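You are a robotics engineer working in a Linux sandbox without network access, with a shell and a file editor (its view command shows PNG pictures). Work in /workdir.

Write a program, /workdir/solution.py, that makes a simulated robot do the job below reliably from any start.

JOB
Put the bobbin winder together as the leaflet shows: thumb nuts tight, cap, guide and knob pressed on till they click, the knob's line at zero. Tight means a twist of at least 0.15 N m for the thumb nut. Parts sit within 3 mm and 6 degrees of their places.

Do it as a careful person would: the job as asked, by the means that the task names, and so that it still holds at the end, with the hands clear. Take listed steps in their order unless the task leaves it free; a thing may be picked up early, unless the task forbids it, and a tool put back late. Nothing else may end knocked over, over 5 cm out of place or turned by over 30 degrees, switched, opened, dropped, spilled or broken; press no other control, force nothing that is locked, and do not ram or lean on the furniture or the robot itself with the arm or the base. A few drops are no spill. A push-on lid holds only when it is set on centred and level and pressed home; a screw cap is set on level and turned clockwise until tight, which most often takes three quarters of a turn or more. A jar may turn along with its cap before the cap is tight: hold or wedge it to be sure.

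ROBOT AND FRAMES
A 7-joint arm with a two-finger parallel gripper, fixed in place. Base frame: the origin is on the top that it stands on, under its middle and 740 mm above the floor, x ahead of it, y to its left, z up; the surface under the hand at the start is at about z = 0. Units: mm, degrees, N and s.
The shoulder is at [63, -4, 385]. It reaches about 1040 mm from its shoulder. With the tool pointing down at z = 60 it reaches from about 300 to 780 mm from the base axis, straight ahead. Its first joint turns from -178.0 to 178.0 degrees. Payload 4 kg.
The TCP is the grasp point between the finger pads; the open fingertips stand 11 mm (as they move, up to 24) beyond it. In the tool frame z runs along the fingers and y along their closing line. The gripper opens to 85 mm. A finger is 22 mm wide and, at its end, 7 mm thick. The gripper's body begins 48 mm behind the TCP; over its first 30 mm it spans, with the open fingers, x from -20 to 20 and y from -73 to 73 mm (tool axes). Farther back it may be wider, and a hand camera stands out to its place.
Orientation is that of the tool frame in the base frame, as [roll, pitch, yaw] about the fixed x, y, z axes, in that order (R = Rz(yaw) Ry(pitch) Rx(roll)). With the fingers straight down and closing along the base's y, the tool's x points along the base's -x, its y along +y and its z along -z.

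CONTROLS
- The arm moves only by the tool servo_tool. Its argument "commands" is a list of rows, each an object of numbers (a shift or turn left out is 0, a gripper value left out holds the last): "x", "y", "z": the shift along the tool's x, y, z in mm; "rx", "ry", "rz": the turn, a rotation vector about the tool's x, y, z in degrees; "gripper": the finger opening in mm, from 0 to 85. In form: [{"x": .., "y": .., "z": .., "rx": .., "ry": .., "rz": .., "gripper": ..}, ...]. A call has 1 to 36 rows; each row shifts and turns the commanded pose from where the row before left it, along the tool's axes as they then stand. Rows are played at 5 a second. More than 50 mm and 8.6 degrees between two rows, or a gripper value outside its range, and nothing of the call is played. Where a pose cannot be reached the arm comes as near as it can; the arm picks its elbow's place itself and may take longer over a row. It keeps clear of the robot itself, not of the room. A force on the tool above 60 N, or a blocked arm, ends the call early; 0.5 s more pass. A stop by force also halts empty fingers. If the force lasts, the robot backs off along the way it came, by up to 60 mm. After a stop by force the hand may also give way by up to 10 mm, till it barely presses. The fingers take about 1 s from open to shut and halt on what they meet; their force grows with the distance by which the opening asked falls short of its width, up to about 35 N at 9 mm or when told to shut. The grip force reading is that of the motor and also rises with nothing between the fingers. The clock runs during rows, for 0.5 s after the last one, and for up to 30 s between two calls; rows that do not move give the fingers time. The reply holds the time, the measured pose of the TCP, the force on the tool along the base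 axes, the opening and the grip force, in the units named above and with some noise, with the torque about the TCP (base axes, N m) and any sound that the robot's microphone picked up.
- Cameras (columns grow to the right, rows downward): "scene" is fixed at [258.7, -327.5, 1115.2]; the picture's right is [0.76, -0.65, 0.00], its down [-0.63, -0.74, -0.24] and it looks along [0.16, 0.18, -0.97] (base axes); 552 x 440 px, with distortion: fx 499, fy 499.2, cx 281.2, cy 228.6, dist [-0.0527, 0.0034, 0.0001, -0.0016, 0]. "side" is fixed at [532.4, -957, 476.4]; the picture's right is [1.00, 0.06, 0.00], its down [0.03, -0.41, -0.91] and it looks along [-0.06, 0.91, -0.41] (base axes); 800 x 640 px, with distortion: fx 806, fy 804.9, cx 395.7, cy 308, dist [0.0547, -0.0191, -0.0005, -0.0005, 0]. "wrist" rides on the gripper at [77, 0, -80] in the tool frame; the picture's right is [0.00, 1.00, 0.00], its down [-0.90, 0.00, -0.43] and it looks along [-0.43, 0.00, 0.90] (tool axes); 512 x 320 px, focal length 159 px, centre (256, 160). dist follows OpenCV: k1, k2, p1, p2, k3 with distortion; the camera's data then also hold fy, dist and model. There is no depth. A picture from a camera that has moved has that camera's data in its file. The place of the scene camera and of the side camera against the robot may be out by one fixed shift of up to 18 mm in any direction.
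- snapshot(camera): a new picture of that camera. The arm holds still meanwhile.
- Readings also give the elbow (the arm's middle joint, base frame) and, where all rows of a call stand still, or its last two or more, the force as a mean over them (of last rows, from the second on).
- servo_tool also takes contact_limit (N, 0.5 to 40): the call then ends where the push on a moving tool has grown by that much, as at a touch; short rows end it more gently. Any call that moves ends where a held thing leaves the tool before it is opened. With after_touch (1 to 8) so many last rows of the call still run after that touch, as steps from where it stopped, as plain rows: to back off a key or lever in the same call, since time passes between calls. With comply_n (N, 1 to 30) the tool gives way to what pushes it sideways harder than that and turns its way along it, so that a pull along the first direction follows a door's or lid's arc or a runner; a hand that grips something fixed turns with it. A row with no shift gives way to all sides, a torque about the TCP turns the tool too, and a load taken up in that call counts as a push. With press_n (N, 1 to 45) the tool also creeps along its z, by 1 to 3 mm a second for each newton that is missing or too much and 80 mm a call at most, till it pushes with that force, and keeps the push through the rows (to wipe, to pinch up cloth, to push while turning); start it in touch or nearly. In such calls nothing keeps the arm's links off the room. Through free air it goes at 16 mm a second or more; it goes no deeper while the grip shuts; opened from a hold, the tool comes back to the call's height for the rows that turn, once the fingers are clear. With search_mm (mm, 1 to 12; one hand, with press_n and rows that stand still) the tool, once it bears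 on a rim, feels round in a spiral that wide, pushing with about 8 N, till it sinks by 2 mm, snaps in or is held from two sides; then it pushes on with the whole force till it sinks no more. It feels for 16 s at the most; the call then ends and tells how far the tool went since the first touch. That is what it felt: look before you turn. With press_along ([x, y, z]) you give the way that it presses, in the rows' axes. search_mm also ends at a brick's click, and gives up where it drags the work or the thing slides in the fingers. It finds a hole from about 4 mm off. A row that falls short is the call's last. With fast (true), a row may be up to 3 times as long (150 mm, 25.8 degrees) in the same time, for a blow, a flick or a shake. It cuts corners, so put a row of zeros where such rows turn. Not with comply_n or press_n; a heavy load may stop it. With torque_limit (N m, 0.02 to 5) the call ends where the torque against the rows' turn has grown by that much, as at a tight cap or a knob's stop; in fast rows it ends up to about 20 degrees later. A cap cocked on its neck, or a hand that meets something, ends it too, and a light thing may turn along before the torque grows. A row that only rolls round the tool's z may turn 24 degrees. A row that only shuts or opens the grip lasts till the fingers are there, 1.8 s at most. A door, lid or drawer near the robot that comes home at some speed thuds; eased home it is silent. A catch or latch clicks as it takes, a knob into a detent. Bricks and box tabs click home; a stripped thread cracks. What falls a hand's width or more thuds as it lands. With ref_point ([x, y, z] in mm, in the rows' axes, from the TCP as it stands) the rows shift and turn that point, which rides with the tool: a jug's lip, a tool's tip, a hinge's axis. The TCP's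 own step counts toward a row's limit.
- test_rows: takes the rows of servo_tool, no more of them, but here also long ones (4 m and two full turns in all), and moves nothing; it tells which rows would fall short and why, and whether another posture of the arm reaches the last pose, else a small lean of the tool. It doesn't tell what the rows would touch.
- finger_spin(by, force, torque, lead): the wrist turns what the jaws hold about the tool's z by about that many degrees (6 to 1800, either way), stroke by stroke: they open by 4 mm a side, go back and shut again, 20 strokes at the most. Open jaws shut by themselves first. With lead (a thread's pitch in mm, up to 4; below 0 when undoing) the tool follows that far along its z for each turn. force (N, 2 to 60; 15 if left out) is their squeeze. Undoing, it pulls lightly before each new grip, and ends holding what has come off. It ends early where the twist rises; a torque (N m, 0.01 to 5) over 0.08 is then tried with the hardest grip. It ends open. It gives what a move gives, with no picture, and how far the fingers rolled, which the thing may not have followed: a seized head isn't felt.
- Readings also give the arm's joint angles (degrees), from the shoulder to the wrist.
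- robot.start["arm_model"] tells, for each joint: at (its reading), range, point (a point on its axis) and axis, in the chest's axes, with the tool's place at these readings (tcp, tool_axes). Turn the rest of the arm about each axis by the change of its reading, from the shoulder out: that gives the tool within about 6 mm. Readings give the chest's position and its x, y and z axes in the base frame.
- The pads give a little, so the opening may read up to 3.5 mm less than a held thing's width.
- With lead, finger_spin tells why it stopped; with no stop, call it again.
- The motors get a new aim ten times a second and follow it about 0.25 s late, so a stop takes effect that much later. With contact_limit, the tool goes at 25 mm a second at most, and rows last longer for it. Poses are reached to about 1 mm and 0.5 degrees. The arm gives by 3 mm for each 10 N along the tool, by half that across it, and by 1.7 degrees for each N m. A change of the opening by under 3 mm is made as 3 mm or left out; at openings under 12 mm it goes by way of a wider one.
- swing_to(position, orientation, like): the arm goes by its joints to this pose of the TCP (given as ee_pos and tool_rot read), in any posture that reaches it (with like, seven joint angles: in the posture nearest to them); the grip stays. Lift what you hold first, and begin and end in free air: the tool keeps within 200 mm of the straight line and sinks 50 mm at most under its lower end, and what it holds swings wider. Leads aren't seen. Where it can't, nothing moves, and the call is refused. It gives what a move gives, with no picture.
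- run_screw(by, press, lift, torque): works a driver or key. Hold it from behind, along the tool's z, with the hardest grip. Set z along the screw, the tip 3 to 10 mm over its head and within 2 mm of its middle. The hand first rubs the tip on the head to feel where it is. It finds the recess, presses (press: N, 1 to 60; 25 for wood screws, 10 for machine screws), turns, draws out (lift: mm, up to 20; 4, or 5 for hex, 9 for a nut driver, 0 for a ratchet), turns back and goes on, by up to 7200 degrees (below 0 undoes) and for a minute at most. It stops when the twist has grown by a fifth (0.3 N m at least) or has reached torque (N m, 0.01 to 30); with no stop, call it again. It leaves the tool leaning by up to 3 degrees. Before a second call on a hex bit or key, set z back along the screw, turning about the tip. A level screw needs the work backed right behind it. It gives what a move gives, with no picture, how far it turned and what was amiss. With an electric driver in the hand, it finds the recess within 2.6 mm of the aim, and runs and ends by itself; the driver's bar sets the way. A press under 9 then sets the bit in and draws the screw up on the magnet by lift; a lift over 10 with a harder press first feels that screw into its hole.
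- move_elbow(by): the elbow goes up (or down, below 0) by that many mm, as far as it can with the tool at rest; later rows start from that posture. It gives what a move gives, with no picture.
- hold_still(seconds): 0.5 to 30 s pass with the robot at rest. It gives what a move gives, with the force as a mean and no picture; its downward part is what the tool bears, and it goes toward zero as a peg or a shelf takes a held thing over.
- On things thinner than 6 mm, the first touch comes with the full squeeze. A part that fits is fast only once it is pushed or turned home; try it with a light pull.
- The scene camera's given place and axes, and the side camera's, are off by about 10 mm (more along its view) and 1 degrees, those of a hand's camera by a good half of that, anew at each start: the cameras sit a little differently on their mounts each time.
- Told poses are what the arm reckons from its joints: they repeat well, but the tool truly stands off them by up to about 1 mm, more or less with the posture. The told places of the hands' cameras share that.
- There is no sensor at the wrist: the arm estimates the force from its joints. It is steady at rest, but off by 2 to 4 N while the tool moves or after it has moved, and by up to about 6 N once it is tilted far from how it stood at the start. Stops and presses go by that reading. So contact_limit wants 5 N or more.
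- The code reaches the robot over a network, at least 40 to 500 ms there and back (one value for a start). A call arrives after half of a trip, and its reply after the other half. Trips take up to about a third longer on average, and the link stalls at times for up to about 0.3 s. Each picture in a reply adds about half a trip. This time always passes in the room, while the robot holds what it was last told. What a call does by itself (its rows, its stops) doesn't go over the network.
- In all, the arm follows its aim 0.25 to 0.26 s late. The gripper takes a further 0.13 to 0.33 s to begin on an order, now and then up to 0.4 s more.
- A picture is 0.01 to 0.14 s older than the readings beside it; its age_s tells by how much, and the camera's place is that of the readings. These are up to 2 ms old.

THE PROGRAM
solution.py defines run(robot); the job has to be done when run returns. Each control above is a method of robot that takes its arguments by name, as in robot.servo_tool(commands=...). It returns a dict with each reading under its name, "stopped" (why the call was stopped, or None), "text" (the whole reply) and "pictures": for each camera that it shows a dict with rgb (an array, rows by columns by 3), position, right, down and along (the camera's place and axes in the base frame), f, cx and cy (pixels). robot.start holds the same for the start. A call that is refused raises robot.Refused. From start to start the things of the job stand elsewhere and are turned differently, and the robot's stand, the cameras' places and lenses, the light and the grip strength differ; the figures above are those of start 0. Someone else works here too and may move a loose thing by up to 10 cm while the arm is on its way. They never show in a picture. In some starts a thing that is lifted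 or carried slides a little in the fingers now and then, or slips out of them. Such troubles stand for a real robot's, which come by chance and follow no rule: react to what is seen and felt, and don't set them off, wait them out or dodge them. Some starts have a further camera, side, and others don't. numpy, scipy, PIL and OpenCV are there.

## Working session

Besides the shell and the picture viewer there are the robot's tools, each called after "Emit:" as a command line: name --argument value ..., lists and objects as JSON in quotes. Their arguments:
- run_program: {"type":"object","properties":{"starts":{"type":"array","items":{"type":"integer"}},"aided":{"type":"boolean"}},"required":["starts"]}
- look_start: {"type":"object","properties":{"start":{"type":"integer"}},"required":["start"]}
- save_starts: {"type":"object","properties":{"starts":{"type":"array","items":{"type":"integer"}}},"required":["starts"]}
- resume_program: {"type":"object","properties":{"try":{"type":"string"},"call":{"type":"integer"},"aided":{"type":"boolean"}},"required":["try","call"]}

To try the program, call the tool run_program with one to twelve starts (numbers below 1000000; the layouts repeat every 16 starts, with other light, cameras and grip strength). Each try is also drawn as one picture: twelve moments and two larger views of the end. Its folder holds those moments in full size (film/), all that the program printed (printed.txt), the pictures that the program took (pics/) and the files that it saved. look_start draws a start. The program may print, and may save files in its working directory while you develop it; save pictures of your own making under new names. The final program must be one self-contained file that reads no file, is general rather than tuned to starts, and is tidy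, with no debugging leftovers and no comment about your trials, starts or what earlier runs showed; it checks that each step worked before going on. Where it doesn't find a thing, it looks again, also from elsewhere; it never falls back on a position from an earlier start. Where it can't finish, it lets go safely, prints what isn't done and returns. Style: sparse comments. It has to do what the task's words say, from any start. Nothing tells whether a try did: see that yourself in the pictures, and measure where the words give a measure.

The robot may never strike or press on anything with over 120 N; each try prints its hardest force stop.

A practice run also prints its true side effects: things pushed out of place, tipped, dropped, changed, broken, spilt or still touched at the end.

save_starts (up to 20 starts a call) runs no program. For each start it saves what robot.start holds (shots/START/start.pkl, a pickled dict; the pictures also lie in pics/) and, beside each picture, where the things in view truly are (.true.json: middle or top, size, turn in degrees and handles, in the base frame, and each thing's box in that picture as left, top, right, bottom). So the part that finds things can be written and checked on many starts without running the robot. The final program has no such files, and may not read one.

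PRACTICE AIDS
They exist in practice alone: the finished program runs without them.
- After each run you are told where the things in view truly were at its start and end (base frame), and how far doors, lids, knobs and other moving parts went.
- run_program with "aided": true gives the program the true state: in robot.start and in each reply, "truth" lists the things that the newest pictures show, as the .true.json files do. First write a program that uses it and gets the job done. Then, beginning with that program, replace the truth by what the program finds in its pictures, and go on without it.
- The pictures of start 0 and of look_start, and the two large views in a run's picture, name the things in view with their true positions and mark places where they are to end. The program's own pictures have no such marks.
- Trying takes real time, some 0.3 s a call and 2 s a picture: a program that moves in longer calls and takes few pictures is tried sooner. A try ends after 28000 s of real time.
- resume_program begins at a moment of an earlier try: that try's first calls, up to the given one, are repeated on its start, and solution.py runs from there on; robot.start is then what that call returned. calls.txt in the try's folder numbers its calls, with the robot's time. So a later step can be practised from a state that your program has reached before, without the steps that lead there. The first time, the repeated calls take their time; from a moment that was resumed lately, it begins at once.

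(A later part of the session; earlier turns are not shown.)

```bash
cd /workdir && sed -n 600,1100p solution.py
```

```text
            if quality > 0.55:
                break
    return best


# ---------------------------------------------------------------- finding things

def wood_tint(tint):
    """The commonest tint that could be the bench's."""
    edges = [np.arange(0.1, 0.42, 0.01), np.arange(-0.58, -0.22, 0.01)]
    counts = np.histogram2d(tint[..., 0].ravel(), tint[..., 1].ravel(), edges)[0]
    counts = cv2.GaussianBlur(counts, (0, 0), 1.5, borderType=cv2.BORDER_CONSTANT)
    peaks = np.argwhere((counts == cv2.dilate(counts, np.ones((7, 7)))) & (counts > 0.25 * counts.max()))
    tints = peaks * 0.01 + [0.105, -0.575]
    return tints[np.argmin(tints[:, 1] - 0.5 * tints[:, 0])]


def wood_seen(view):
    """Points on the rim of the bench top as far as this view shows it."""
    mask = cv2.erode((view.wood & ~view.covered).astype(np.uint8), np.ones((3, 3)))
    rims = [c[:, 0] for c in cv2.findContours(mask, cv2.RETR_EXTERNAL, cv2.CHAIN_APPROX_NONE)[0]
            if cv2.contourArea(c) > 1500]
    points = view.on_level(np.vstack(rims + [np.zeros((0, 2))]), 0)
    return points[norm(points - view.eye, axis=1) < 3 * view.eye[2], :2]


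def hull(points):
    return cv2.convexHull(np.asarray(points, np.float32))[:, 0].astype(float)


def sides_of(polygon):
    """Outward normals and offsets of a convex polygon."""
    run = np.roll(polygon, -1, 0) - polygon
    normals = run[:, ::-1] * [1, -1] / norm(run, axis=1)[:, None]
    return normals, (normals * polygon).sum(1)


def inside(polygon, points):
    """How deep the points lie inside a convex polygon."""
    normals, offsets = sides_of(polygon)
    return (offsets - points[..., :2] @ normals.T).min(-1)


class Plan:
    """What the views say about a level grid over the bench."""

    def __init__(self, views, bench, cell):
        self.views, self.cell, self.corner = views, cell, bench.min(0) - 60
        xs, ys = (np.arange(a, b + 60, cell) for a, b in zip(self.corner, bench.max(0)))
        self.points = np.stack([*np.meshgrid(xs, ys), np.zeros((len(ys), len(xs)))], -1)

    def share(self, test, z):
        """In what share of the views each cell at this height passes the test."""
        hits = seen = 0
        for view in self.views:
            layers = (np.dstack([test(view), np.ones_like(view.wood)]) & ~view.covered[..., None]).astype(np.float32)
            values = sample(layers, view.project(self.points + z * UP), cv2.BORDER_CONSTANT)
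            hits, seen = hits + values[..., 0], seen + values[..., 1]
        return hits / (seen + 0.05)

    def match(self, layers, span, yaws, count=1):
        """The best poses for a pattern; layers are maps with the zones of the pattern that they should fill."""
        ticks = np.arange(-(span // self.cell), span // self.cell + 1) * self.cell
        x, y = np.meshgrid(ticks, ticks)
        found = []
        for yaw in yaws:
            c, s = np.cos(np.radians(yaw)), np.sin(np.radians(yaw))
            score = 1
            for values, zone in layers:
                kernel = zone(c * x + s * y, c * y - s * x).astype(np.float32)
                score = score * cv2.filter2D(values.astype(np.float32), -1, kernel / kernel.sum(),
                                             borderType=cv2.BORDER_CONSTANT)
            best = np.unravel_index(score.argmax(), score.shape)
            found.append((score[best], frame(self.points[best], yaw=yaw)))
        return sorted(found, key=lambda entry: -entry[0])[:count]


def is_pale(view):
    return (norm(view.tint - [-0.14, 0.22], axis=-1) < 0.17) & (view.light > 45) & ~view.wood


def find_housing(views, bench):
    plan = Plan(views, bench, 5)
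    bare = np.minimum(plan.share(lambda view: view.wood, 30) * 2, 1)
    body = plan.share(lambda view: is_pale(view) | view.coloured('green'), 45)

    def beyond(x, y):
        return np.maximum(abs(x) - 130, abs(y) - 70)

    score, pose = plan.match([(body, lambda x, y: beyond(x, y) < 0),
                              (bare, lambda x, y: abs(beyond(x, y) - 15) < 12)], 190, range(0, 180, 3))[0]
    green = cv2.GaussianBlur(plan.share(lambda view: view.coloured('green'), 65), (0, 0), 3)

    def greenness(option):
        spots = apply(option, [[*SOCKET, 0], [100, 26, 0]])[:, :2]
        return sample(green, (spots - plan.corner) / plan.cell).sum()

    return max((pose, pose @ frame(yaw=180)), key=greenness) if score > 0.3 else None


def find_leaflet(views, bench, housing):
    plan = Plan(views, bench, 8)
    bare = np.minimum(plan.share(lambda view: view.wood, 0) * 2, 1)
    bare[norm((plan.points - housing[:3, 3])[..., :2], axis=-1) < 110] = 1
    low, high = (plan.share(is_pale, z) for z in (30, 170))
    foot = (1 - bare) * (inside(bench, plan.points) > 60)
    score, pose = plan.match([(foot, lambda x, y: (abs(x) < 205) & (abs(y - 14) < 14)),
                              (bare, lambda x, y: ((abs(x) < 245) & (abs(y + 14) < 14))
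                               | ((abs(abs(x) - 232) < 14) & (abs(y) < 30))),
                              (low, lambda x, y: (abs(x) < 205) & (abs(y - 30 * LEAFLET_SLOPE) < 8)),
                              (high, lambda x, y: (abs(x) < 205) & (abs(y - 170 * LEAFLET_SLOPE) < 8))],
                             260, range(0, 360, 3))[0]
    return refit_leaflet(views, pose) if score > 0.1 else None


def refit_leaflet(views, pose):
    views = [view.cutout() for view in views]
    pose = best_shift(views, LEAFLET, pose, level_grid(30, 4), step=6, half=2)[0]
    return refine(views, LEAFLET, pose, (8, 8, 0, 0, 0, 3), reaches=(6, 4, 3, 2), step=5)[0]


def calibrate(views, housing, mount):
    """Where the camera truly sits on the hand, from views of the housing taken with different turns."""
    for reach in (24, 4):
        shifts = np.vstack([level_grid(reach, reach / 7) + z * UP for z in np.linspace(-0.6, 0.6, 5) * reach])
        sightings = []
        for view in views:
            half = max(reach / 6 / view.grain(housing[:3, 3]), 0.9)
            pose = best_shift([view], HOUSING, housing, shifts, half=half)[0]
            pose, quality = refine([view], HOUSING, pose, (5, 5, 8, 0.6, 0.6, 2), reaches=(4, 3, 2, 1.5, 1, 1))
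            if quality > 0.4 and Outline(view, HOUSING, pose).share > 0.55:
                sightings.append((view.told, inv(view.pose) @ pose, view.grain(pose[:3, 3])))
        if len(sightings) < 3:
            return None

        def misses(values):
            camera, pose, deck = nudged(np.eye(4), values[:6]), nudged(housing, values[6:]), frame(DECK * UP)
            offs = [inv(pose @ deck) @ told @ camera @ seen @ deck for told, seen, _ in sightings]
            return np.concatenate([np.r_[off[:3, 3] / [0.25, 0.25, 0.4], turn_of(off) / [0.15, 0.15, 0.1]] / grain
                                   for off, (_, _, grain) in zip(offs, sightings)]
                                  + [values[:6] / [10, 10, 10, 0.7, 0.7, 0.7], [pose[2, 3] / 0.4], pose[2, :2] / 0.002])

        values = least_squares(misses, np.r_[mount[:3, 3], turn_of(mount), np.zeros(6)], loss='soft_l1').x
        mount, housing = nudged(np.eye(4), values[:6]), nudged(housing, values[6:])
        for view in views:
            view.pose = view.told @ mount
    return mount, frame(housing[:3, 3], yaw=heading(housing[:, 0]))


def find_rack(views, bench, others):
    plan = Plan(views, bench, 4)

    def over(name):
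        return lambda x, y: np.hypot(abs(x + 140 - np.mean(PEGS[name])) - 60, y) < 11

    board = plan.share(lambda view: view.tint[..., 0] > 0.06, 12)
    score, pose = plan.match([(plan.share(lambda view: view.coloured('red'), 26), over('washer')),
                              (plan.share(lambda view: view.coloured('grey'), 26), over('disc')),
                              (board, lambda x, y: (abs(x + 25) < 135) & (abs(abs(y) - 23) < 7))],
                             165, range(0, 360, 3))[0]
    if score < 0.02:
        return None
    pose = pose @ frame([-140, 0, 0])
    return refine(views, FULL_RACK, pose, (4, 4, 0, 0, 0, 2), others, (2.5, 2, 1.5, 1), step=2.5)[0]


def grown(mask, pixels):
    return cv2.dilate(mask, cv2.getStructuringElement(cv2.MORPH_ELLIPSE, (2 * pixels + 1,) * 2)) > 0


def blobs(view, known, bench):
    """Colours, middles and sizes of the patches on the bench that no known thing explains."""
    free = ~grown(view.mask(known), 2) & ~view.covered
    for colour in ('purple', 'red', 'green', 'blue', 'yellow', 'plain'):
        mask = (view.coloured(colour) & free).astype(np.uint8)
        mask = cv2.morphologyEx(mask, cv2.MORPH_CLOSE, np.ones((2, 2)))
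        mask = cv2.morphologyEx(mask, cv2.MORPH_OPEN, np.ones((3, 3)))
        free &= ~grown(mask, 2)
        _, _, stats, middles = cv2.connectedComponentsWithStats(mask)
        for (*corner, width, height, area), middle in zip(stats[1:], middles[1:]):
            point = view.on_level(middle, 8)
            area = area * view.grain(point) ** 2 * (view.pose[:3, 2] @ (point - view.eye)) / norm(point - view.eye)
            whole = min(corner) > 0 and (np.add(corner, [width, height]) < view.size).all()
            if whole and inside(bench, point) > 8 and norm(point - view.eye) < 2.2 * view.eye[2] and 60 < area < 7000:
                yield colour, middle, area


def best_views(views, points, others, count=3):
    """The closest views that show most of the points."""
    chosen = []
    for view in sorted(views, key=lambda view: norm(points[0] - view.eye)):
        if len(chosen) == count or chosen and norm(points[0] - view.eye) > 1.5 * norm(points[0] - chosen[0].eye):
            break
        if view.shows(points, others, shrink=0).mean() > 0.7:
            chosen.append(view)
    return chosen


def colour_match(view, kind, pose):
    """From 0 to 1: whether the part's colour fills its outline and ends there."""
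    family, core = view.coloured('plain' if kind.colour in PLAIN else kind.colour), apply(pose, kind.core)
    if core[:, 2].min() > DECK - 8:
        return min(1.0, 0.15 + view.share(family | view.coloured('glare'), core) / 0.6)
    body = view.mask([(kind.shape, pose)])
    rim = grown(body, 3) & ~grown(body, 1) & ~view.covered
    fill = view.share(view.coloured(kind.colour) | view.coloured('glare'), core)
    if kind.colour == 'black':
        # Sheen turns black to grey.
        fill = max(fill, 0.35 * view.share(family, core))
    alike = abs(np.log((view.light + 10) / (np.median(sample(view.light, view.project(core))) + 10))) < 0.35
    spill = (family & alike)[rim].mean() if rim.any() else 1.0
    return min(1.0, 0.15 + fill / 0.6) * (1 - spill) ** 2


def ends_match(view, kind, pose):
    """For a part with a blind hole: 1 unless that hole, or the guide's neck, shows at the wrong end."""
    if not kind.blind or view.grain(pose[:3, 3]) > 1.5:
        return 1.0
    eye = apply(inv(pose), view.eye)
    end, side = np.clip(eye[2], 0, kind.height), np.cross(UP, eye - kind.centre) / norm(eye - kind.centre)
    if kind.name == 'guide' and norm(side) > 0.7 and pose[2, 3] < DECK - 8:
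        flanks = np.outer([6.4, -6.4], side / norm(side))
        neck, body = (sample(view.tint[..., 1], view.project(apply(pose, flanks + z * UP))).mean()
                      for z in (NECK, kind.height - NECK))
        return 1.0 if neck < body else 0.6
    if abs(eye[2] - end) < 0.35 * norm(eye):
        return 1.0
    middle, rim = (sample(view.light, view.project(apply(pose, circle(radius, end))))
                   for radius in (1, 0.35 * kind.width))
    return 1.0 if (middle.min() < 0.55 * np.median(rim)) == (end == 0) else 0.6


def line_turn(view, top):
    """How the bright line on the knob's top is turned against that face's frame, and its contrast."""
    ahead, across = np.meshgrid(np.arange(2.5, 10.1, 0.5), np.arange(-5, 5.1, 0.25))

    def strip(yaw, side=0.0):
        """The brightness along a radius, and how each row stands out from those 2.5 mm to its sides."""
        points = apply(top @ frame(yaw=yaw), np.dstack([ahead, across + side, 0 * ahead]))
        values = sample(view.light, view.project(points))
        ridge = np.percentile(values[10:-10] - np.maximum(values[:-20], values[20:]), 25, axis=1)
        return values, ridge / (values[10:-10].mean(1) + 10)

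    yaw = max(range(0, 360, 3), key=lambda yaw: strip(yaw)[1].max())
    side = across[10 + strip(yaw)[1].argmax(), 0]
    for _ in range(4):
        values = strip(yaw, side)[0][11:-11]
        bright = np.maximum(values - 0.5 * values[5:-5].max(0) - 0.5 * np.percentile(values, 10), 0) + 1e-6
        slope, offset = siegelslopes((bright * across[11:-11]).sum(0) / bright.sum(0), ahead[0])
        yaw, side = yaw + np.degrees(np.arctan(slope)), side + offset
    return yaw, strip(yaw, side)[1][10]


def by_its_line(views, pose, others):
    """The knob's pose, turned to where its line points if the views show that."""
    top, total = pose @ frame(17.8 * UP), 0
    for view in views:
        eye = apply(inv(top), view.eye)
        if eye[2] > 0.33 * norm(eye):
            yaw, contrast = line_turn(view, top)
            line = apply(top @ frame(yaw=yaw), np.outer([2, 5, 8, 11], [1, 0, 0]))
            if contrast > 0.15 and view.shows(line, others).all():
                total += np.exp(1j * np.radians(yaw)) * (eye[2] / norm(eye) / view.grain(top[:3, 3])) ** 2
    return pose @ frame(yaw=np.angle(total, deg=True))


def judge(views, kind, pose, others, slack=(2, 2, 0.5, 0, 0, 8)):
    """Fits a resting part to the views; returns a score from 0 to 1 and the pose."""
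    round_and_upright = not kind.period and abs(pose[2, 2]) > 0.99
    slack = (*slack[:5], 0 if round_and_upright else slack[5])
    pose, quality = refine(views, kind.shape, pose, slack, others, (2, 1.5, 1, 1), pivot=kind.centre)
    if kind.lined and quality > 0.5:
        pose = by_its_line(views, pose, others)
    # Colour cannot tell which way round a part lies; its ends have to.
    ways = [pose, kind.flipped(pose)] if kind.blind and abs(pose[2, 2]) < 0.5 else [pose]
    colours = [max(colour_match(view, kind, way) for way in ways) * ends_match(view, kind, pose) for view in views]
    return quality * np.mean(colours), pose


def refit(views, kind, pose, others, reach, slack):
    """The better of two fits: from this pose, and from the likeliest one within reach of it."""
    starts = pose, best_shift(views, kind.shape, pose, level_grid(reach, 1), others)[0]
    return max((judge(views, kind, start, others, slack) for start in starts), key=lambda fit: fit[0])


def guesses_near(views, kind, stance, spot, reach, others=()):
    """For each turn of a part that rests so near the spot, its likeliest pose and a rough score."""
    period = (180 if kind.flips and kind.period < 360 else 360) if stance == 'lying' else kind.period
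    shifts = level_grid(reach, max(0.9 * views[0].grain(spot), 1.2))
    poses = [kind.resting(turn([0, 0, yaw]) @ kind.stances[stance], spot)
             for yaw in np.arange(0, max(period, 1), 8 if kind.shape.radius > 50 else 15)]
    return [best_shift(views, kind.shape, pose, shifts, others) for pose in poses]


def best_of(guesses, count, views, kind, others, *slack):
    likeliest = sorted(guesses, key=lambda guess: -guess[1])[:count]
    fits = [judge(views, kind, pose, others, *slack) for pose, _ in likeliest]
    return max(fits, key=lambda fit: fit[0], default=(0.0, None))


def identify(view, views, kinds, colour, pixel, area, others):
    """The kinds that a patch could be, each with its best score and pose."""
    views = best_views(views, view.on_level(pixel, 10) + np.vstack([level_grid(10, 10), 15 * UP]), others) or [view]
    options = {}
    for kind in kinds:
        if kind.colour != colour and not (colour == 'plain' and kind.colour in PLAIN):
            continue
        for stance, rotation in kind.stances.items():
            spot = view.on_level(pixel, apply(kind.resting(rotation), kind.centre)[2]) * [1, 1, 0]
            if fits_patch(view, kind, kind.resting(rotation, spot), area):
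                guesses = guesses_near(views[:2], kind, stance, spot, 7)
                score, pose = best_of(guesses, 3 if stance == kind.usual else 1, views, kind, others)
                score *= 1 if stance == kind.usual else 0.85
                if score > options.get(kind, (0.1,))[0]:
                    options[kind] = score, pose
    return options


def seek(views, kind, spot, reach, others):
    """The best score and pose for a part that rests in any stance near the spot, clear of solid things."""
    fits, solids = [], [other for other in others if other[0] is not LEAFLET]
    for stance in kind.stances:
        guesses = sorted(guesses_near(views, kind, stance, spot, reach, others), key=lambda guess: -guess[1])
        free = (guess for guess in guesses if not any(overlap((kind.shape, guess[0]), other) for other in solids))
        fits.append(best_of(itertools.islice(free, 3), 3, views, kind, others))
    return max(fits, key=lambda fit: fit[0])


def seek_leaning(views, kind, spot, reach, others):
    """The best score and pose for a part that rests against something."""
    step, shifts = 7 if kind.shape.radius > 50 else 15, level_grid(reach, 2)
    poses = [kind.resting(turn([0, 0, yaw]) @ turn([lean, 0, 0]), spot)
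             for lean in range(step, 90 if kind.flips else 180, step) for yaw in range(0, 360, step)]
    guesses = [best_shift(views, kind.shape, pose, shifts, others, 4, 1.3) for pose in poses]
    fit = best_of(guesses, 8, views, kind, others, (2, 2, 3, 6, 6, 6))
    return fit


def overlap(one, other):
    """Whether either of two placed shapes reaches into the other."""
    middles = [apply(pose, shape.middle) for shape, pose in (one, other)]
    if norm(middles[0] - middles[1]) > one[0].radius + other[0].radius:
        return False
    for (shape, pose), (guest, place) in ((one, other), (other, one)):
        points = apply(inv(pose) @ place, guest.skin())
        points = points[norm(points - shape.middle, axis=1) < shape.radius]
        if any((points @ piece.normals.T < piece.offsets - 1.2).all(1).any() for piece in shape.pieces):
            return True
    return False


def fits_patch(view, kind, pose, area):
    """Whether the part, so placed, is about the size and the shade of the patch."""
    core = apply(pose, kind.core)
    ray = core.mean(0) - view.eye
    size = cv2.contourArea(cv2.convexHull(view.project(core).astype(np.float32))) / 0.75 ** 2
    size *= view.grain(core.mean(0)) ** 2 * (view.pose[:3, 2] @ ray) / norm(ray)
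    return 0.25 < area / size < (9 if kind.name == 'bobbin' else 3)


# ---------------------------------------------------------------- the arm

class Arm:
    """Kinematics from the robot's own model, for many postures at once."""

    def __init__(self, start):
        model = start['arm_model']
        chest = frame(start['chest position'], np.array(start['chest axes']).T)
        self.rest, self.limits = np.array(model['at'], float), np.array(model['range'], float)
        self.points = apply(chest, model['point'])
        axes = np.array(model['axis']) @ chest[:3, :3].T
        self.axes = axes / norm(axes, axis=1)[:, None]
        self.tool = chest @ frame(model['tcp'], Rotation.from_matrix(np.array(model['tool_axes']).T).as_matrix())
        self.skew = np.cross(np.eye(3), self.axes[:, None])
        self.foot = self.points[0] * [1, 1, 0]

    def forward(self, joints):
        """Tool poses, and the points and axes of the joints."""
        angles = np.radians(joints - self.rest)[..., None, None]
        turns = np.eye(3) + np.sin(angles) * self.skew + (1 - np.cos(angles)) * (self.skew @ self.skew)
        rotation, shift = np.tile(np.eye(3), (len(joints), 1, 1)), np.zeros((len(joints), 3))
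        points, axes = [], []
        for number, (point, axis) in enumerate(zip(self.points, self.axes)):
            points.append(rotation @ point + shift)
            axes.append(rotation @ axis)
            rotation = rotation @ turns[:, number]
            shift = points[-1] - rotation @ point
        poses = np.tile(np.eye(4), (len(joints), 1, 1))
        poses[:, :3, :3], poses[:, :3, 3] = rotation, shift
        return poses @ self.tool, np.stack(points, 1), np.stack(axes, 1)

    def solve(self, poses, seeds, rounds=25):
        """Joints that reach the poses with the seeds' upper-arm twist, and how far inside their range."""
        joints, free = np.array(seeds, float), [0, 1, 3, 4, 5, 6]
        todo = np.arange(len(joints))
        for _ in range(rounds):
            now, points, axes = self.forward(joints[todo])
            twist = Rotation.from_matrix(poses[todo, :3, :3] @ now[:, :3, :3].transpose(0, 2, 1)).as_rotvec()
            error = np.hstack([(poses[todo, :3, 3] - now[:, :3, 3]) / 300, twist])
            slope = np.concatenate([np.cross(axes, now[:, None, :3, 3] - points) / 300, axes], 2)[:, free]
            damped = slope @ slope.transpose(0, 2, 1) + 3e-4 * np.eye(6)
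            step = np.linalg.solve(damped, slope @ error[..., None])[..., 0]
            step *= np.minimum(1, 0.6 / (abs(step).max(1, keepdims=True) + 1e-9))
            joints[np.ix_(todo, free)] += np.degrees(step)
            todo = todo[abs(error).max(1) > 3e-3]
            if not len(todo):
                break
        joints = wrap(joints)
        spare = self.spare(joints).min(1)
        spare[todo] = -np.inf
        return joints, spare

    def spare(self, joints):
        return np.minimum(joints - self.limits[:, 0], self.limits[:, 1] - joints)

    def postures(self, poses):
        """For each pose its easiest posture and a cost, which is infinite out of reach."""
        poses, twists = np.array(poses), np.array([0, 30, -30, 60, -60])
        wrists = poses[:, :3, 3] - 310 * poses[:, :3, 2] - self.foot
        bearing = np.degrees(np.arctan2(wrists[:, 1], wrists[:, 0]))
        seeds = np.tile([0.0, 45, 0, 95, 0, 40, 0], (len(poses), len(twists), 1))
        seeds[..., 0], seeds[..., 2] = bearing[:, None] + 0.6 * twists, twists
        seeds, goals = seeds.reshape(-1, 7), np.repeat(poses, len(twists), 0)
        off = self.forward(seeds)[0][:, :3, :3].transpose(0, 2, 1) @ goals[:, :3, :3]
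        roll = np.degrees(np.arctan2(off[:, 1, 0] - off[:, 0, 1], off[:, 0, 0] + off[:, 1, 1]))
        seeds[:, 6] = roll * np.sign(self.axes[6] @ self.tool[:3, 2])
        joints, spare = self.solve(goals, seeds)
        flipped = wrap(joints * [1, 1, 1, 1, 1, -1, 1] + [0, 0, 0, 0, 180, 0, 180])
        joints = np.stack([joints, flipped], 1)
        room = self.spare(joints)
        cost = ((np.maximum(0, 1 - room / [25, 15, 25, 12, 35, 15, 40]) ** 2 * [3, 3, 3, 2, 3, 3, 3]).sum(-1)
                + np.maximum(0, 1 - abs(joints[..., 5]) / 25) + np.maximum(0, 1 - joints[..., 3] / 40) * 3
                + (abs(joints[..., 2]) / 70) ** 2 + (abs(joints[..., 4]) / 130) ** 2)
        usable = (room > [3, 3, 3, 1, 8, 3, 8]).all(-1) & np.isfinite(spare)[:, None] & (joints[..., 3] > 15)
        cost = np.where(usable, cost, np.inf).reshape(len(poses), -1)
        best, rows = cost.argmin(1), np.arange(len(poses))
        return joints.reshape(len(poses), -1, 7)[rows, best], cost[rows, best]

    def plain_routes(self, ends):
        """Ways between two postures, direct or lifted at either end; shortest first."""
        lifted = []
        for joints, tool in zip(ends, self.forward(ends)[0]):
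            out = (tool[:3, 3] - self.foot) * [1, 1, 0]
            inward = out * (420 / norm(out) - 1)
            poses = np.array([shifted(tool, rise * UP + pull * inward)
                              for rise, pull in ((70, 0), (150, 0), (150, 0.5), (250, 0.2), (250, 0.8), (380, 0.8))])
            found, spare = self.solve(poses, np.tile(joints, (len(poses), 1)))
            found = found[(spare > 2) & (abs(found - joints).max(1) < 100) & (poses[:, 2, 3] < 560)]
            lifted.append([[]] + [[q] for q in found] + [[joints - [0, lean, 0, 0, 0, 0, 0]] for lean in (15, 30)])
        routes = [[ends[0], *a, *b, ends[1]] for a in lifted[0] for b in lifted[1]]
        return sorted(routes, key=lambda route: abs(np.diff(route, axis=0))[:, :6].max(1).sum() + 10 * len(route))

    def sought_route(self, ends, is_free):
        """A way found by growing a tree of postures from either end, or None."""
        low = np.maximum(ends.min(0) - [35, 40, 25, 35, 40, 40, 50], self.limits[:, 0] + 6)
        high = np.minimum(ends.max(0) + [35, 5, 25, 10, 40, 40, 50], self.limits[:, 1] - 6)
        trees = [[ends[0]]], [[ends[1]]]
        for number in range(300):
            own, other = trees[number % 2], trees[1 - number % 2]
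            aim = CHANCE.uniform(low, high)
            branch = min(own, key=lambda branch: stride(branch[-1], aim))
            bud = branch[-1] + (aim - branch[-1]) * min(1, CHANCE.uniform(40, 300) / stride(branch[-1], aim))
            if is_free(branch[-1], bud):
                own.append(branch + [bud])
                facing = min(other, key=lambda branch: stride(branch[-1], bud))
                if is_free(bud, facing[-1]):
                    route = (own[-1] + facing[::-1])[::-1 if number % 2 else 1]
                    for i in reversed(range(1, len(route) - 1)):
                        if is_free(route[i - 1], route[i + 1]):
                            del route[i]
                    return route
        return None


def box_distances(points, boxes, most=45):
    """How far each box is from the nearest point, up to most; points are given as three rows."""
    low, high = boxes[:, ::2].astype(np.float32), boxes[:, 1::2].astype(np.float32)
    near = ((points > low.min(0)[:, None] - most) & (points < high.max(0)[:, None] + most)).all(0)
    squares = 0
    for row, a, b in zip(points[:, near], low.T[..., None], high.T[..., None]):
        squares = squares + (row - np.clip(row, a, b)) ** 2
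    return np.sqrt(squares.min(1, initial=most ** 2))


class Space:
    """What the hand and the arm have to keep clear of: things, a floor, and a fence round the bench."""
    MARGINS = np.array([1.5] * 4 + [4] * 4 + [6, 6, 8, 8, 8, 10])

    def __init__(self, arm, things, fence, floor=0.0):
        self.arm, self.floor = arm, floor
        self.normals, self.offsets = sides_of(fence)
        points = np.vstack([apply(pose, shape.skin()) for shape, pose in things])
        self.points = np.ascontiguousarray(points.T, np.float32)
        self.tall = points[(points[:, 2] > 90) & (norm((points - arm.foot)[:, :2], axis=1) > 60)][::2]

    def seen_from(self, pose):
        back = inv(pose).astype(np.float32)
        return back[:3, :3] @ self.points + back[:3, 3:]

    def rooms(self, tool, gap, load=None):
        """Distances to spare from the hand to the things, the floor and the fence.
```

```bash
cd /workdir && sed -n 1100,1560p solution.py
```

```text
        """Distances to spare from the hand to the things, the floor and the fence.

        load is a held shape with its pose in the tool's frame.
        """
        boxes = hand_boxes(gap)
        # The very tips are meant to come close to whatever bears a part.
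        boxes[:4, 5] -= [6, 6, 3, 3]
        ways = np.vstack([-UP, np.c_[self.normals, np.zeros(len(self.normals))]])
        turned_ways = (ways @ tool[:3, :3])[:, None]
        extents = np.maximum(boxes[:, ::2] * turned_ways, boxes[:, 1::2] * turned_ways).sum(-1)
        planes = (np.r_[-self.floor, self.offsets - 10] - ways @ tool[:3, 3])[:, None] - extents
        distances = np.array([box_distances(self.seen_from(tool), boxes), planes[0], planes[1:].min(0)])
        rooms = (distances - np.where(distances > 0, self.MARGINS, 10)).min(1)
        if load is not None:
            shape, pose = load
            bounds = np.stack([shape.corners.min(0), shape.corners.max(0)], 1).reshape(1, 6)
            lowest = apply(tool @ pose, shape.corners)[:, 2].min()
            rooms[:2] = np.minimum(rooms[:2], [box_distances(self.seen_from(tool @ pose), bounds)[0] - 2, lowest - 2])
        return rooms

    def room(self, tool, gap):
        return self.rooms(tool, gap).min()

    def arm_room(self, tool, joint_points):
        chain = [*joint_points[[1, 3, 5]], apply(tool, [0, 0, -190])]
        room = np.inf
        for a, b, radius in zip(chain, chain[1:], (60, 60, 55)):
            share = np.clip((self.tall - a) @ (b - a) / ((b - a) @ (b - a)), 0, 1)
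            nearest = norm(self.tall - a - share[:, None] * (b - a), axis=1).min()
            room = min(room, min(nearest, b[2], (self.offsets - self.normals @ b[:2]).min()) - radius)
        return room

    def room_along(self, poses, gap, least=0.0):
        room, way = np.inf, [poses[0]]
        for pose in poses[1:]:
            way += between(way[-1], pose, 16, 8)
        for tool in sorted(way, key=lambda tool: tool[2, 3]):
            room = min(room, self.room(tool, gap))
            if room < least:
                break
        return room

    def clearances(self, joints, gap, load):
        """Yields the number of each posture with the rooms of hand and arm, the lowest tool first."""
        tools, points, _ = self.arm.forward(joints)
        for i in np.argsort(tools[:, 2, 3]):
            yield i, np.r_[self.rooms(tools[i], gap, load), self.arm_room(tools[i], points[i])]

    def routes(self, ends, gap, load, berths):
        """Yields free ways between two postures, with a wide berth first; it narrows toward the ends."""
        marks = np.array([[0, 0, 0, 1], [90, 0, -100, 1]]).T
        places, at_ends = self.arm.forward(ends)[0] @ marks, dict(self.clearances(ends, gap, load))
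        tight = np.minimum([at_ends[0], at_ends[1]], 0)

        def is_free(*route):
            joints = np.vstack([np.linspace(a, b, int(stride(a, b) / 8) + 2) for a, b in zip(route, route[1:])])
            gone = norm((self.arm.forward(joints)[0] @ marks)[:, None] - places, axis=2).max(-1, keepdims=True)
            least = np.minimum((tight + 0.25 * gone).min(1) - 3, berth)
            return all((rooms >= least[i]).all() for i, rooms in self.clearances(joints, gap, load))

        plain = self.arm.plain_routes(ends)
        for berth in berths:
            yield from (route for route in plain if is_free(*route))
            if berth < 20:
                yield from filter(None, (self.arm.sought_route(ends, is_free) for _ in range(2)))


def stride(a, b):
    """A measure of how far the arm sweeps between two postures."""
    return abs(b - a) @ [4, 4, 3, 3, 2, 2, 1]


def between(start, end, step, angle, least=1):
    """Poses on the straight way from start to end."""
    shift, twist = end[:3, 3] - start[:3, 3], turn_of(end[:3, :3] @ start[:3, :3].T)
    count = max(int(max(norm(shift) / step, norm(twist) / angle)) + 1, least)
    return [nudged(start, np.r_[shift, twist] * i / count) for i in range(1, count + 1)]


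def rows_through(poses):
    steps = [inv(a) @ b for a, b in zip(poses, poses[1:])]
    return [dict(zip(('x', 'y', 'z', 'rx', 'ry', 'rz'), map(float, np.r_[s[:3, 3], turn_of(s)]))) for s in steps]


class Hand:
    """The robot's controls, with its latest readings."""

    def __init__(self, robot):
        self.robot, self.arm = robot, Arm(robot.start)
        self.holding, self.clicked = None, False
        self.note(robot.start)
        picture = robot.start['pictures']['wrist']
        self.aim, self.camera, self.mount = self.tool, inv(self.tool) @ camera_pose(picture), np.eye(4)
        self.wood = wood_tint(tint_of(picture['rgb']))
        self.view = View(picture, self.camera, self.mount, self.tool, self.gap, self.wood)

    def note(self, reply):
        self.reply = reply
        self.tool = frame(reply['ee_pos'], Rotation.from_euler('xyz', reply['tool_rot'], degrees=True).as_matrix())
        self.joints, self.gap = np.array(reply['joint angles'], float), reply['finger_gap']
        self.clicked |= bool(re.search(r'heard:.*(snap|click)', reply['text']))

    def call(self, name, aim=None, **arguments):
        """Runs a control and returns why it stopped early, or None; aim is the pose that it asks for."""
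        self.note(getattr(self.robot, name)(**arguments))
        stopped = self.reply['stopped']
        # The arm lands with some scatter, which is not to be carried into the next rows.
        near = aim is not None and not stopped and apart(aim, self.tool)[0] < 1.5
        self.aim = between(aim, self.tool, np.inf, np.inf, 2)[0] if near else self.tool
        if self.holding and self.holding.has_gone(stopped):
            self.holding = None
            raise Lost('the part slipped out of the fingers')
        return stopped

    def wait(self, seconds=0.5):
        self.call('hold_still', self.aim, seconds=seconds)

    def look(self):
        self.wait()
        reply = self.robot.snapshot(camera='wrist')
        self.view = View(reply['pictures']['wrist'], self.camera, self.mount, self.tool, self.gap, self.wood)
        return self.view

    def footprint(self):
        """Points round the ground that the arm now covers."""
        joints = self.arm.forward(self.joints[None])[1][0]
        return np.vstack([circle(85, 0, point)[:, :2] for point in joints[[1, 3, 5]]]
                         + [circle(40, 0, apply(self.tool, point))[:, :2]
                            for point in itertools.product((-50, 90), (-65, 65), (0,))])

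    def grip(self, opening):
        self.holding = None
        self.call('servo_tool', self.aim, commands=[{'gripper': float(opening)}])

    def calm_fingers(self):
        """Waits till the opening is steady; on felt the fingers chatter for a while."""
        gaps = [self.gap]
        while len(gaps) < 3 or np.ptp(gaps[-3:]) > 0.8 and len(gaps) < 15:
            self.wait()
            gaps.append(self.gap)

    def glide(self, *poses, step=25.0, **limits):
        """Moves on straight lines through the poses; returns why it stopped early, or None."""
        path = [self.aim]
        for pose in poses:
            path += between(path[-1], pose, step, 6)
        for first in range(0, len(path) - 1, 36):
            leg = path[first:first + 37]
            stopped = self.call('servo_tool', leg[-1], commands=rows_through(leg), **limits)
            if stopped:
                return stopped
        return None

    def press_down(self, force, seconds, **search):
        self.call('servo_tool', commands=[{}] * int(5 * seconds), press_n=force,
                  press_along=(-self.tool[2, :3]).tolist(), **search)

    def swing(self, joints, pose=None, splits=2):
        """Goes to a posture; a swing that is refused is tried in halves."""
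        pose = self.arm.forward(joints[None])[0][0] if pose is None else pose
        angles = Rotation.from_matrix(pose[:3, :3]).as_euler('xyz', degrees=True)
        try:
            stopped = self.call('swing_to', pose, position=pose[:3, 3].tolist(), orientation=angles.tolist(),
                                like=joints.tolist())
        except self.robot.Refused:
            if not splits or abs(joints - self.joints).max() < 20:
                raise
            self.swing((self.joints + joints) / 2, None, splits - 1)
            return self.swing(joints, pose, splits - 1)
        if stopped:
            raise Trouble(f'the arm was stopped on its way: {stopped}')

    def travel(self, pose, joints, space, load=None, berths=(28, 14, 4)):
        """Swings to the pose by a free route."""
        for refusals in range(3):
            routes = space.routes(np.array([self.joints, joints]), self.gap, load, berths)
            route = next(itertools.islice(routes, refusals, None), None)
            if route is None:
                break
            try:
                for stop in route[1:]:
                    legs = int(abs(stop - self.joints)[:6].max() / 60) + 1
                    for leg in np.linspace(self.joints, stop, legs + 1)[1:]:
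                        self.swing(leg, pose if np.allclose(leg, joints) else None)
                return
            except self.robot.Refused:
                continue
        raise NoWay('no free way there')


# ---------------------------------------------------------------- what is where

class Part:
    """A loose thing, with a score and a pose for each kind that it could be.

    It stands on 'nothing' but a flat top, on the 'rack', or on its 'pin'.
    """

    def __init__(self, options, on='nothing'):
        self.options, self.on = options, on
        self.kind = max(options, key=lambda kind: options[kind][0])
        self.misses, self.stirred = 0, False

    @property
    def score(self):
        return self.options[self.kind][0]

    @property
    def pose(self):
        return self.options[self.kind][1]

    @property
    def centre(self):
        return apply(self.pose, self.kind.centre)

    @property
    def solid(self):
        return self.kind.shape, self.pose

    @property
    def flat(self):
        return self.on == 'nothing' and np.ptp(apply(self.pose, self.kind.body)[:, 2]) < 5

    def put(self, pose, on):
        pose = self.kind.flipped(pose) if self.kind.flips and pose[2, 2] < -0.7 else pose
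        self.options, self.on = {self.kind: (0.8, pose)}, on


class Bench:
    """The bench and the things on it, as last seen.

    fast: the part for the next step has been felt to seat, to click or to come tight.
    retakes: how often it has been taken again on its pin.
    """

    def __init__(self):
        self.outline = self.housing = self.leaflet = self.rack = None
        self.parts, self.mounted, self.steps = [], [], list(STEPS)
        self.surveyed, self.fast, self.retakes = False, False, 0

    def widen(self, views):
        known = [] if self.outline is None else [self.outline]
        self.outline = hull(np.vstack(known + [wood_seen(view) for view in views]))

    def find_fixtures(self, views):
        self.housing = find_housing(views, self.outline)
        if self.housing is not None:
            self.leaflet = find_leaflet(views, self.outline, self.housing)
            self.rack = None
            self.rack = find_rack(views, self.outline, self.fixtures())
        if any(pose is None for pose in (self.housing, self.leaflet, self.rack)):
            return False
        self.parts = self.rack_parts()
        return True

    def rack_parts(self):
        """The parts of a full rack."""
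        places = [(name, [x, 0, 24]) for name in PEGS for x in PEGS[name]] + [('mast', [0, 0, RACK_TOP + 1])]
        return [Part({KINDS[name]: (0.8, self.rack @ frame(at))}, 'rack') for name, at in places]

    def refit_fixtures(self, views):
        self.leaflet = refit_leaflet(views, self.leaflet)
        near = sorted(views, key=lambda view: norm(view.eye - apply(self.rack, [115, 0, 0])))[:4]
        others = [(HOUSING, self.housing), (LEAFLET, self.leaflet)]
        rack = best_shift(near, FULL_RACK, self.rack, level_grid(14, 2), others, half=1.2)[0]
        self.move_rack(refine(near, FULL_RACK, rack, (3, 3, 0, 0, 0, 2), others, (3, 2, 1.5, 1), step=2.5)[0])

    def move_rack(self, pose):
        for part in self.parts:
            if part.on == 'rack':
                part.put(pose @ inv(self.rack) @ part.pose, 'rack')
        self.rack = pose

    def track_rack(self, views):
        others = [(shape, pose) for shape, pose in self.things() if shape is not RACK]
        pose = track(views, RACK, self.rack, others, 0.35)
        if pose is not None:
            self.move_rack(shifted(pose, -pose[2, 3] * UP))

    def rack_has_followed(self, views, motion, held):
        """Whether the rack fits the views better as hanging on a part that was so moved than on the bench."""
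        others = [(shape, pose) for shape, pose in self.things() if shape is not RACK] + held
        risen = motion @ self.rack
        poses = [self.rack, shifted(risen, -risen[2, 3] * UP)]
        poses += [risen @ frame(rotation=turn([0, sag, 0])) for sag in (0, 3, 6)]
        fits = [refine(views, RACK, pose, (2, 2, 1, 0.5, 0.5, 2), others, (3, 2, 1.5, 1), step=2)[1] for pose in poses]
        return max(fits[2:]) > max(*fits[:2], 0.4) + 0.1

    def track_housing(self, views, held=()):
        others = [(shape, pose) for shape, pose in self.things() if shape is not HOUSING]
        pose = track(views, HOUSING, shifted(self.housing, -self.housing[2, 3] * UP), others + list(held), 0.55)
        if pose is None:
            raise Astray('the housing is not where it was')
        self.housing = pose

    def fixtures(self):
        things = [(STAND, np.eye(4)), (HOUSING, self.housing), (LEAFLET, self.leaflet), (RACK, self.rack)]
        return ([(shape, pose) for shape, pose in things if pose is not None]
                + [(kind.shape, self.housing @ pose) for kind, pose in self.mounted])

    def things(self, without=None):
        return self.fixtures() + [part.solid for part in self.parts if part is not without and part.on != 'hand']

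    def free_spots(self, foot, near, without):
        """Clear places on the bench within easy reach, best first."""
        spots = level_grid(640, 30) + foot
        spots = spots[(norm(spots - foot, axis=1) > 300) & (inside(self.outline, spots) > 90)]
        taken = np.vstack([apply(pose, shape.skin()[::5])[:, :2] for shape, pose in self.things(without)])
        clear = cKDTree(taken).query(spots[:, :2])[0]
        merit = np.minimum(clear, 130) - 0.05 * norm(spots - near, axis=1)
        merit -= 0.15 * abs(norm(spots - foot, axis=1) - 470)
        chosen = []
        for index in np.argsort(-merit):
            if clear[index] > 45 and all(norm(spots[index] - spot) > 70 for spot in chosen):
                chosen.append(spots[index])
        return chosen

    def open_side(self, part, foot):
        """The level shift that gives a part the most room and keeps it on the top that bears it."""
        body, ground = apply(part.pose, part.kind.shape.corners), self.outline
        taken = np.vstack([apply(pose, shape.skin()) for shape, pose in self.things(part)])
        tree = cKDTree(taken[taken[:, 2] > body[:, 2].min() + 3, :2])
        if body[:, 2].min() > RACK_TOP / 2:
            shape, pose = (HOUSING, self.housing) if body[:, 2].min() > DECK - 10 else (RACK, self.rack)
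            ground = hull(apply(pose, shape.corners)[:, :2])

        def merit(shift):
            room = min(tree.query((body + shift)[:, :2])[0].min(), inside(self.outline, body + shift).min(), 60)
            over = max(10 - inside(ground, part.centre + shift), 0)
            return room - 0.15 * abs(norm(part.centre + shift - foot) - 470) - 10 * over

        shifts = np.vstack([circle(length, 0) for length in (15, 25, 40)])
        return max(shifts, key=lambda shift: sum(merit(share * shift) for share in (0.3, 0.6, 1)))

    def explains(self, part, view):
        """Whether a part is known well enough to account for what this view shows at its place."""
        if part.on != 'nothing' or part.kind.name == 'cone':
            return True
        if part not in self.share_out() or part.score < 0.55:
            return False
        # Glare bleaches any colour, so a later view may prove a part to be something else.
        in_sight = view.shows(apply(part.pose, part.kind.core), self.things(part), 6, 0).all()
        return not in_sight or colour_match(view, part.kind, part.pose) > 0.25

    def scan(self, views):
        """Brings the loose parts up to date with these views."""
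        for part in [part for part in self.parts if part.on == 'nothing']:
            core = apply(part.pose, part.kind.core)
            seen = [view for view in views if view.shows(core, self.things(part), 6, 0).all()]
            view = min(seen, key=lambda view: norm(view.eye - part.centre), default=None)
            if view and view.grain(part.centre) < 2.5 and view.share(view.wood, core) > 0.6:
                self.parts.remove(part)
        wanted = [step.kind for step in self.steps]
        placed = [part.kind for part in self.parts if part.on != 'nothing']
        kinds = [kind for kind in KINDS.values() if wanted.count(kind) > placed.count(kind)]
        for view in views:
            known = self.fixtures() + [part.solid for part in self.parts if self.explains(part, view)]
            for colour, pixel, area in blobs(view, known, self.outline):
                options = identify(view, views, kinds, colour, pixel, area, known)
                if options:
                    self.admit(Part(options))

    def admit(self, part):
        """Adds a part, or pools it with those already known at its place."""

        def is_same(other):
            colours, widths = {other.kind.colour, part.kind.colour}, (other.kind.width, part.kind.width)
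            alike = len(colours) == 1 or colours <= set(PLAIN)
            if alike and other.on == 'nothing' and overlap(other.solid, part.solid):
                return True
            return norm(other.centre - part.centre) < (0.4 * sum(widths) + 4 if alike else 0.5 * max(widths) + 2)

        rivals = list(filter(is_same, self.parts))
        options = {}
        for kind, (score, pose) in itertools.chain(*(one.options.items() for one in [*rivals, part])):
            if score > options.get(kind, (0,))[0]:
                options[kind] = score, pose
        best = Part(options)
        if best.score > 0.3 and all(other.on == 'nothing' for other in rivals):
            kept = rivals[0] if rivals else part
            kept.options, kept.kind = options, best.kind
            kept.stirred |= self.surveyed and not rivals
            self.parts = [other for other in self.parts if other not in rivals] + [kept]

    def review(self, part, views):
        """Judges a part anew from closer views. If it is not seen, it is first doubted and then forgotten."""
        if part.on == 'rack':
            self.track_rack(views)
        # The rack tells the turn of what it holds better than their own outlines do.
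        others, (reach, swing) = self.things(part), {'nothing': (6, 8), 'pin': (3, 8), 'rack': (3, 0)}[part.on]
        options = {kind: refit(views, kind, pose, others, reach, (2, 2, 0.5, 0, 0, swing))
                   for kind, (_, pose) in part.options.items()}
        # The mast mirrors what is round it; only the fingers can tell that it has left the rack.
        if part.on == 'rack' and part.kind.name == 'mast' and part.misses < 2:
            options[part.kind] = 0.8, options[part.kind][1]
        if max(score for score, _ in options.values()) >= 0.3:
            part.options, part.stirred = options, False
        elif part.stirred:
            self.parts.remove(part)
        else:
            part.stirred = True

    def settle(self, part, views, least=0.3):
        """Finds out how a part rests that has been dropped or moved."""
        kind, others = part.kind, self.things(part)
        floor = apply(part.pose, kind.shape.corners)[:, 2].min()
        spot = np.r_[part.centre[:2], min((0.0, RACK_TOP, DECK, BLOCK), key=lambda level: abs(level - floor))]
        score, pose = seek(views, kind, spot, 16, others)
        if score < 0.55:
            leaning = seek_leaning(views, kind, spot, 22, others)
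            score, pose = leaning if leaning[0] > max(score + 0.12, 0.4) else (score, pose)
        part.options[kind], part.stirred = (score, part.pose if pose is None else pose), False
        if score < least:
            del part.options[kind]
            if max([score for score, _ in part.options.values()] + [0]) < 0.4:
                self.parts.remove(part)
            else:
                part.kind = Part(part.options).kind

    def missing(self):
        return {step.kind for step, part in zip(self.steps, self.share_out()) if part is None}

    def on_pin(self, part, views):
        """The score and the pose of the next step's part, if it stands anywhere on its pin."""
        step, others = self.steps[0], self.things(part)
        kind, seat = step.kind, self.housing @ step.seat
        start, slack = seat @ frame(yaw=heading((inv(seat) @ part.pose)[:, 0])), (0.5, 0.5, 1.5, 0, 0, 4)
        heights = np.array_split(np.arange(0, step.entry - step.height + 2, 0.5)[:, None] * UP, 2)
        home = judge(views, kind, start, others, slack)
        leans = level_grid(45, 9) if kind.height < 0.4 * kind.width else level_grid(15, 7)
        cocked = [start @ frame(rotation=turn(lean)) for lean in leans]
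        high = max((best_of([best_shift(views, kind.shape, pose, shifts, others) for pose in cocked], 2, views, kind,
                            others, (0.7, 0.7, 1.5, 4, 4, 4)) for shifts in heights), key=lambda fit: fit[0])
        score, pose = high if high[0] > home[0] + 0.15 else home
        # A fit that reaches below the seat is that of the part's twin underneath.
        twin = self.mounted and self.mounted[-1][0] is kind and apply(inv(seat) @ pose, kind.body)[:, 2].min() < -2.5
        return 0.0 if twin and not self.fast else score, pose

    def is_home(self, pose):
        """Whether the next step is done if its part sits so."""
        step = self.steps[0]
        off, period = inv(self.housing @ step.seat) @ pose, step.kind.period or 1
        askew = abs((heading(off[:, 0]) + period / 2) % period - period / 2)
        in_line = askew < (6 if step.kind.square else min(2.2 + 0.6 * self.retakes, 5))
        return in_line and (self.fast or step.fit == 'loose') and off[2, 3] < (4 if self.fast else 2.6)

    def inspect(self, part, views, glance=False):
        """Finds how a part sits on its pin. A glance counts only if it bears out what was felt."""
        score, pose = self.on_pin(part, views)
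        part.stirred = glance and (part.kind.lined or not (self.fast and score > 0.45 and self.is_home(pose)))
        if score > (0.2 if self.fast else 0.4):
            part.put(pose, 'pin')
        elif not part.stirred:
            self.parts.remove(part)

    def share_out(self):
        """The part for each of the steps still to do, or None where there is none."""
        wanted = [step.kind for step in self.steps]
        scores = np.array([[part.options.get(kind, (0,))[0] for part in self.parts] + [0] for kind in wanted])
        merits = np.where(scores > np.maximum(0.6 * scores.max(0), 0.29), scores - 0.2, 0) ** 2
        shares = [None] * len(wanted)
```

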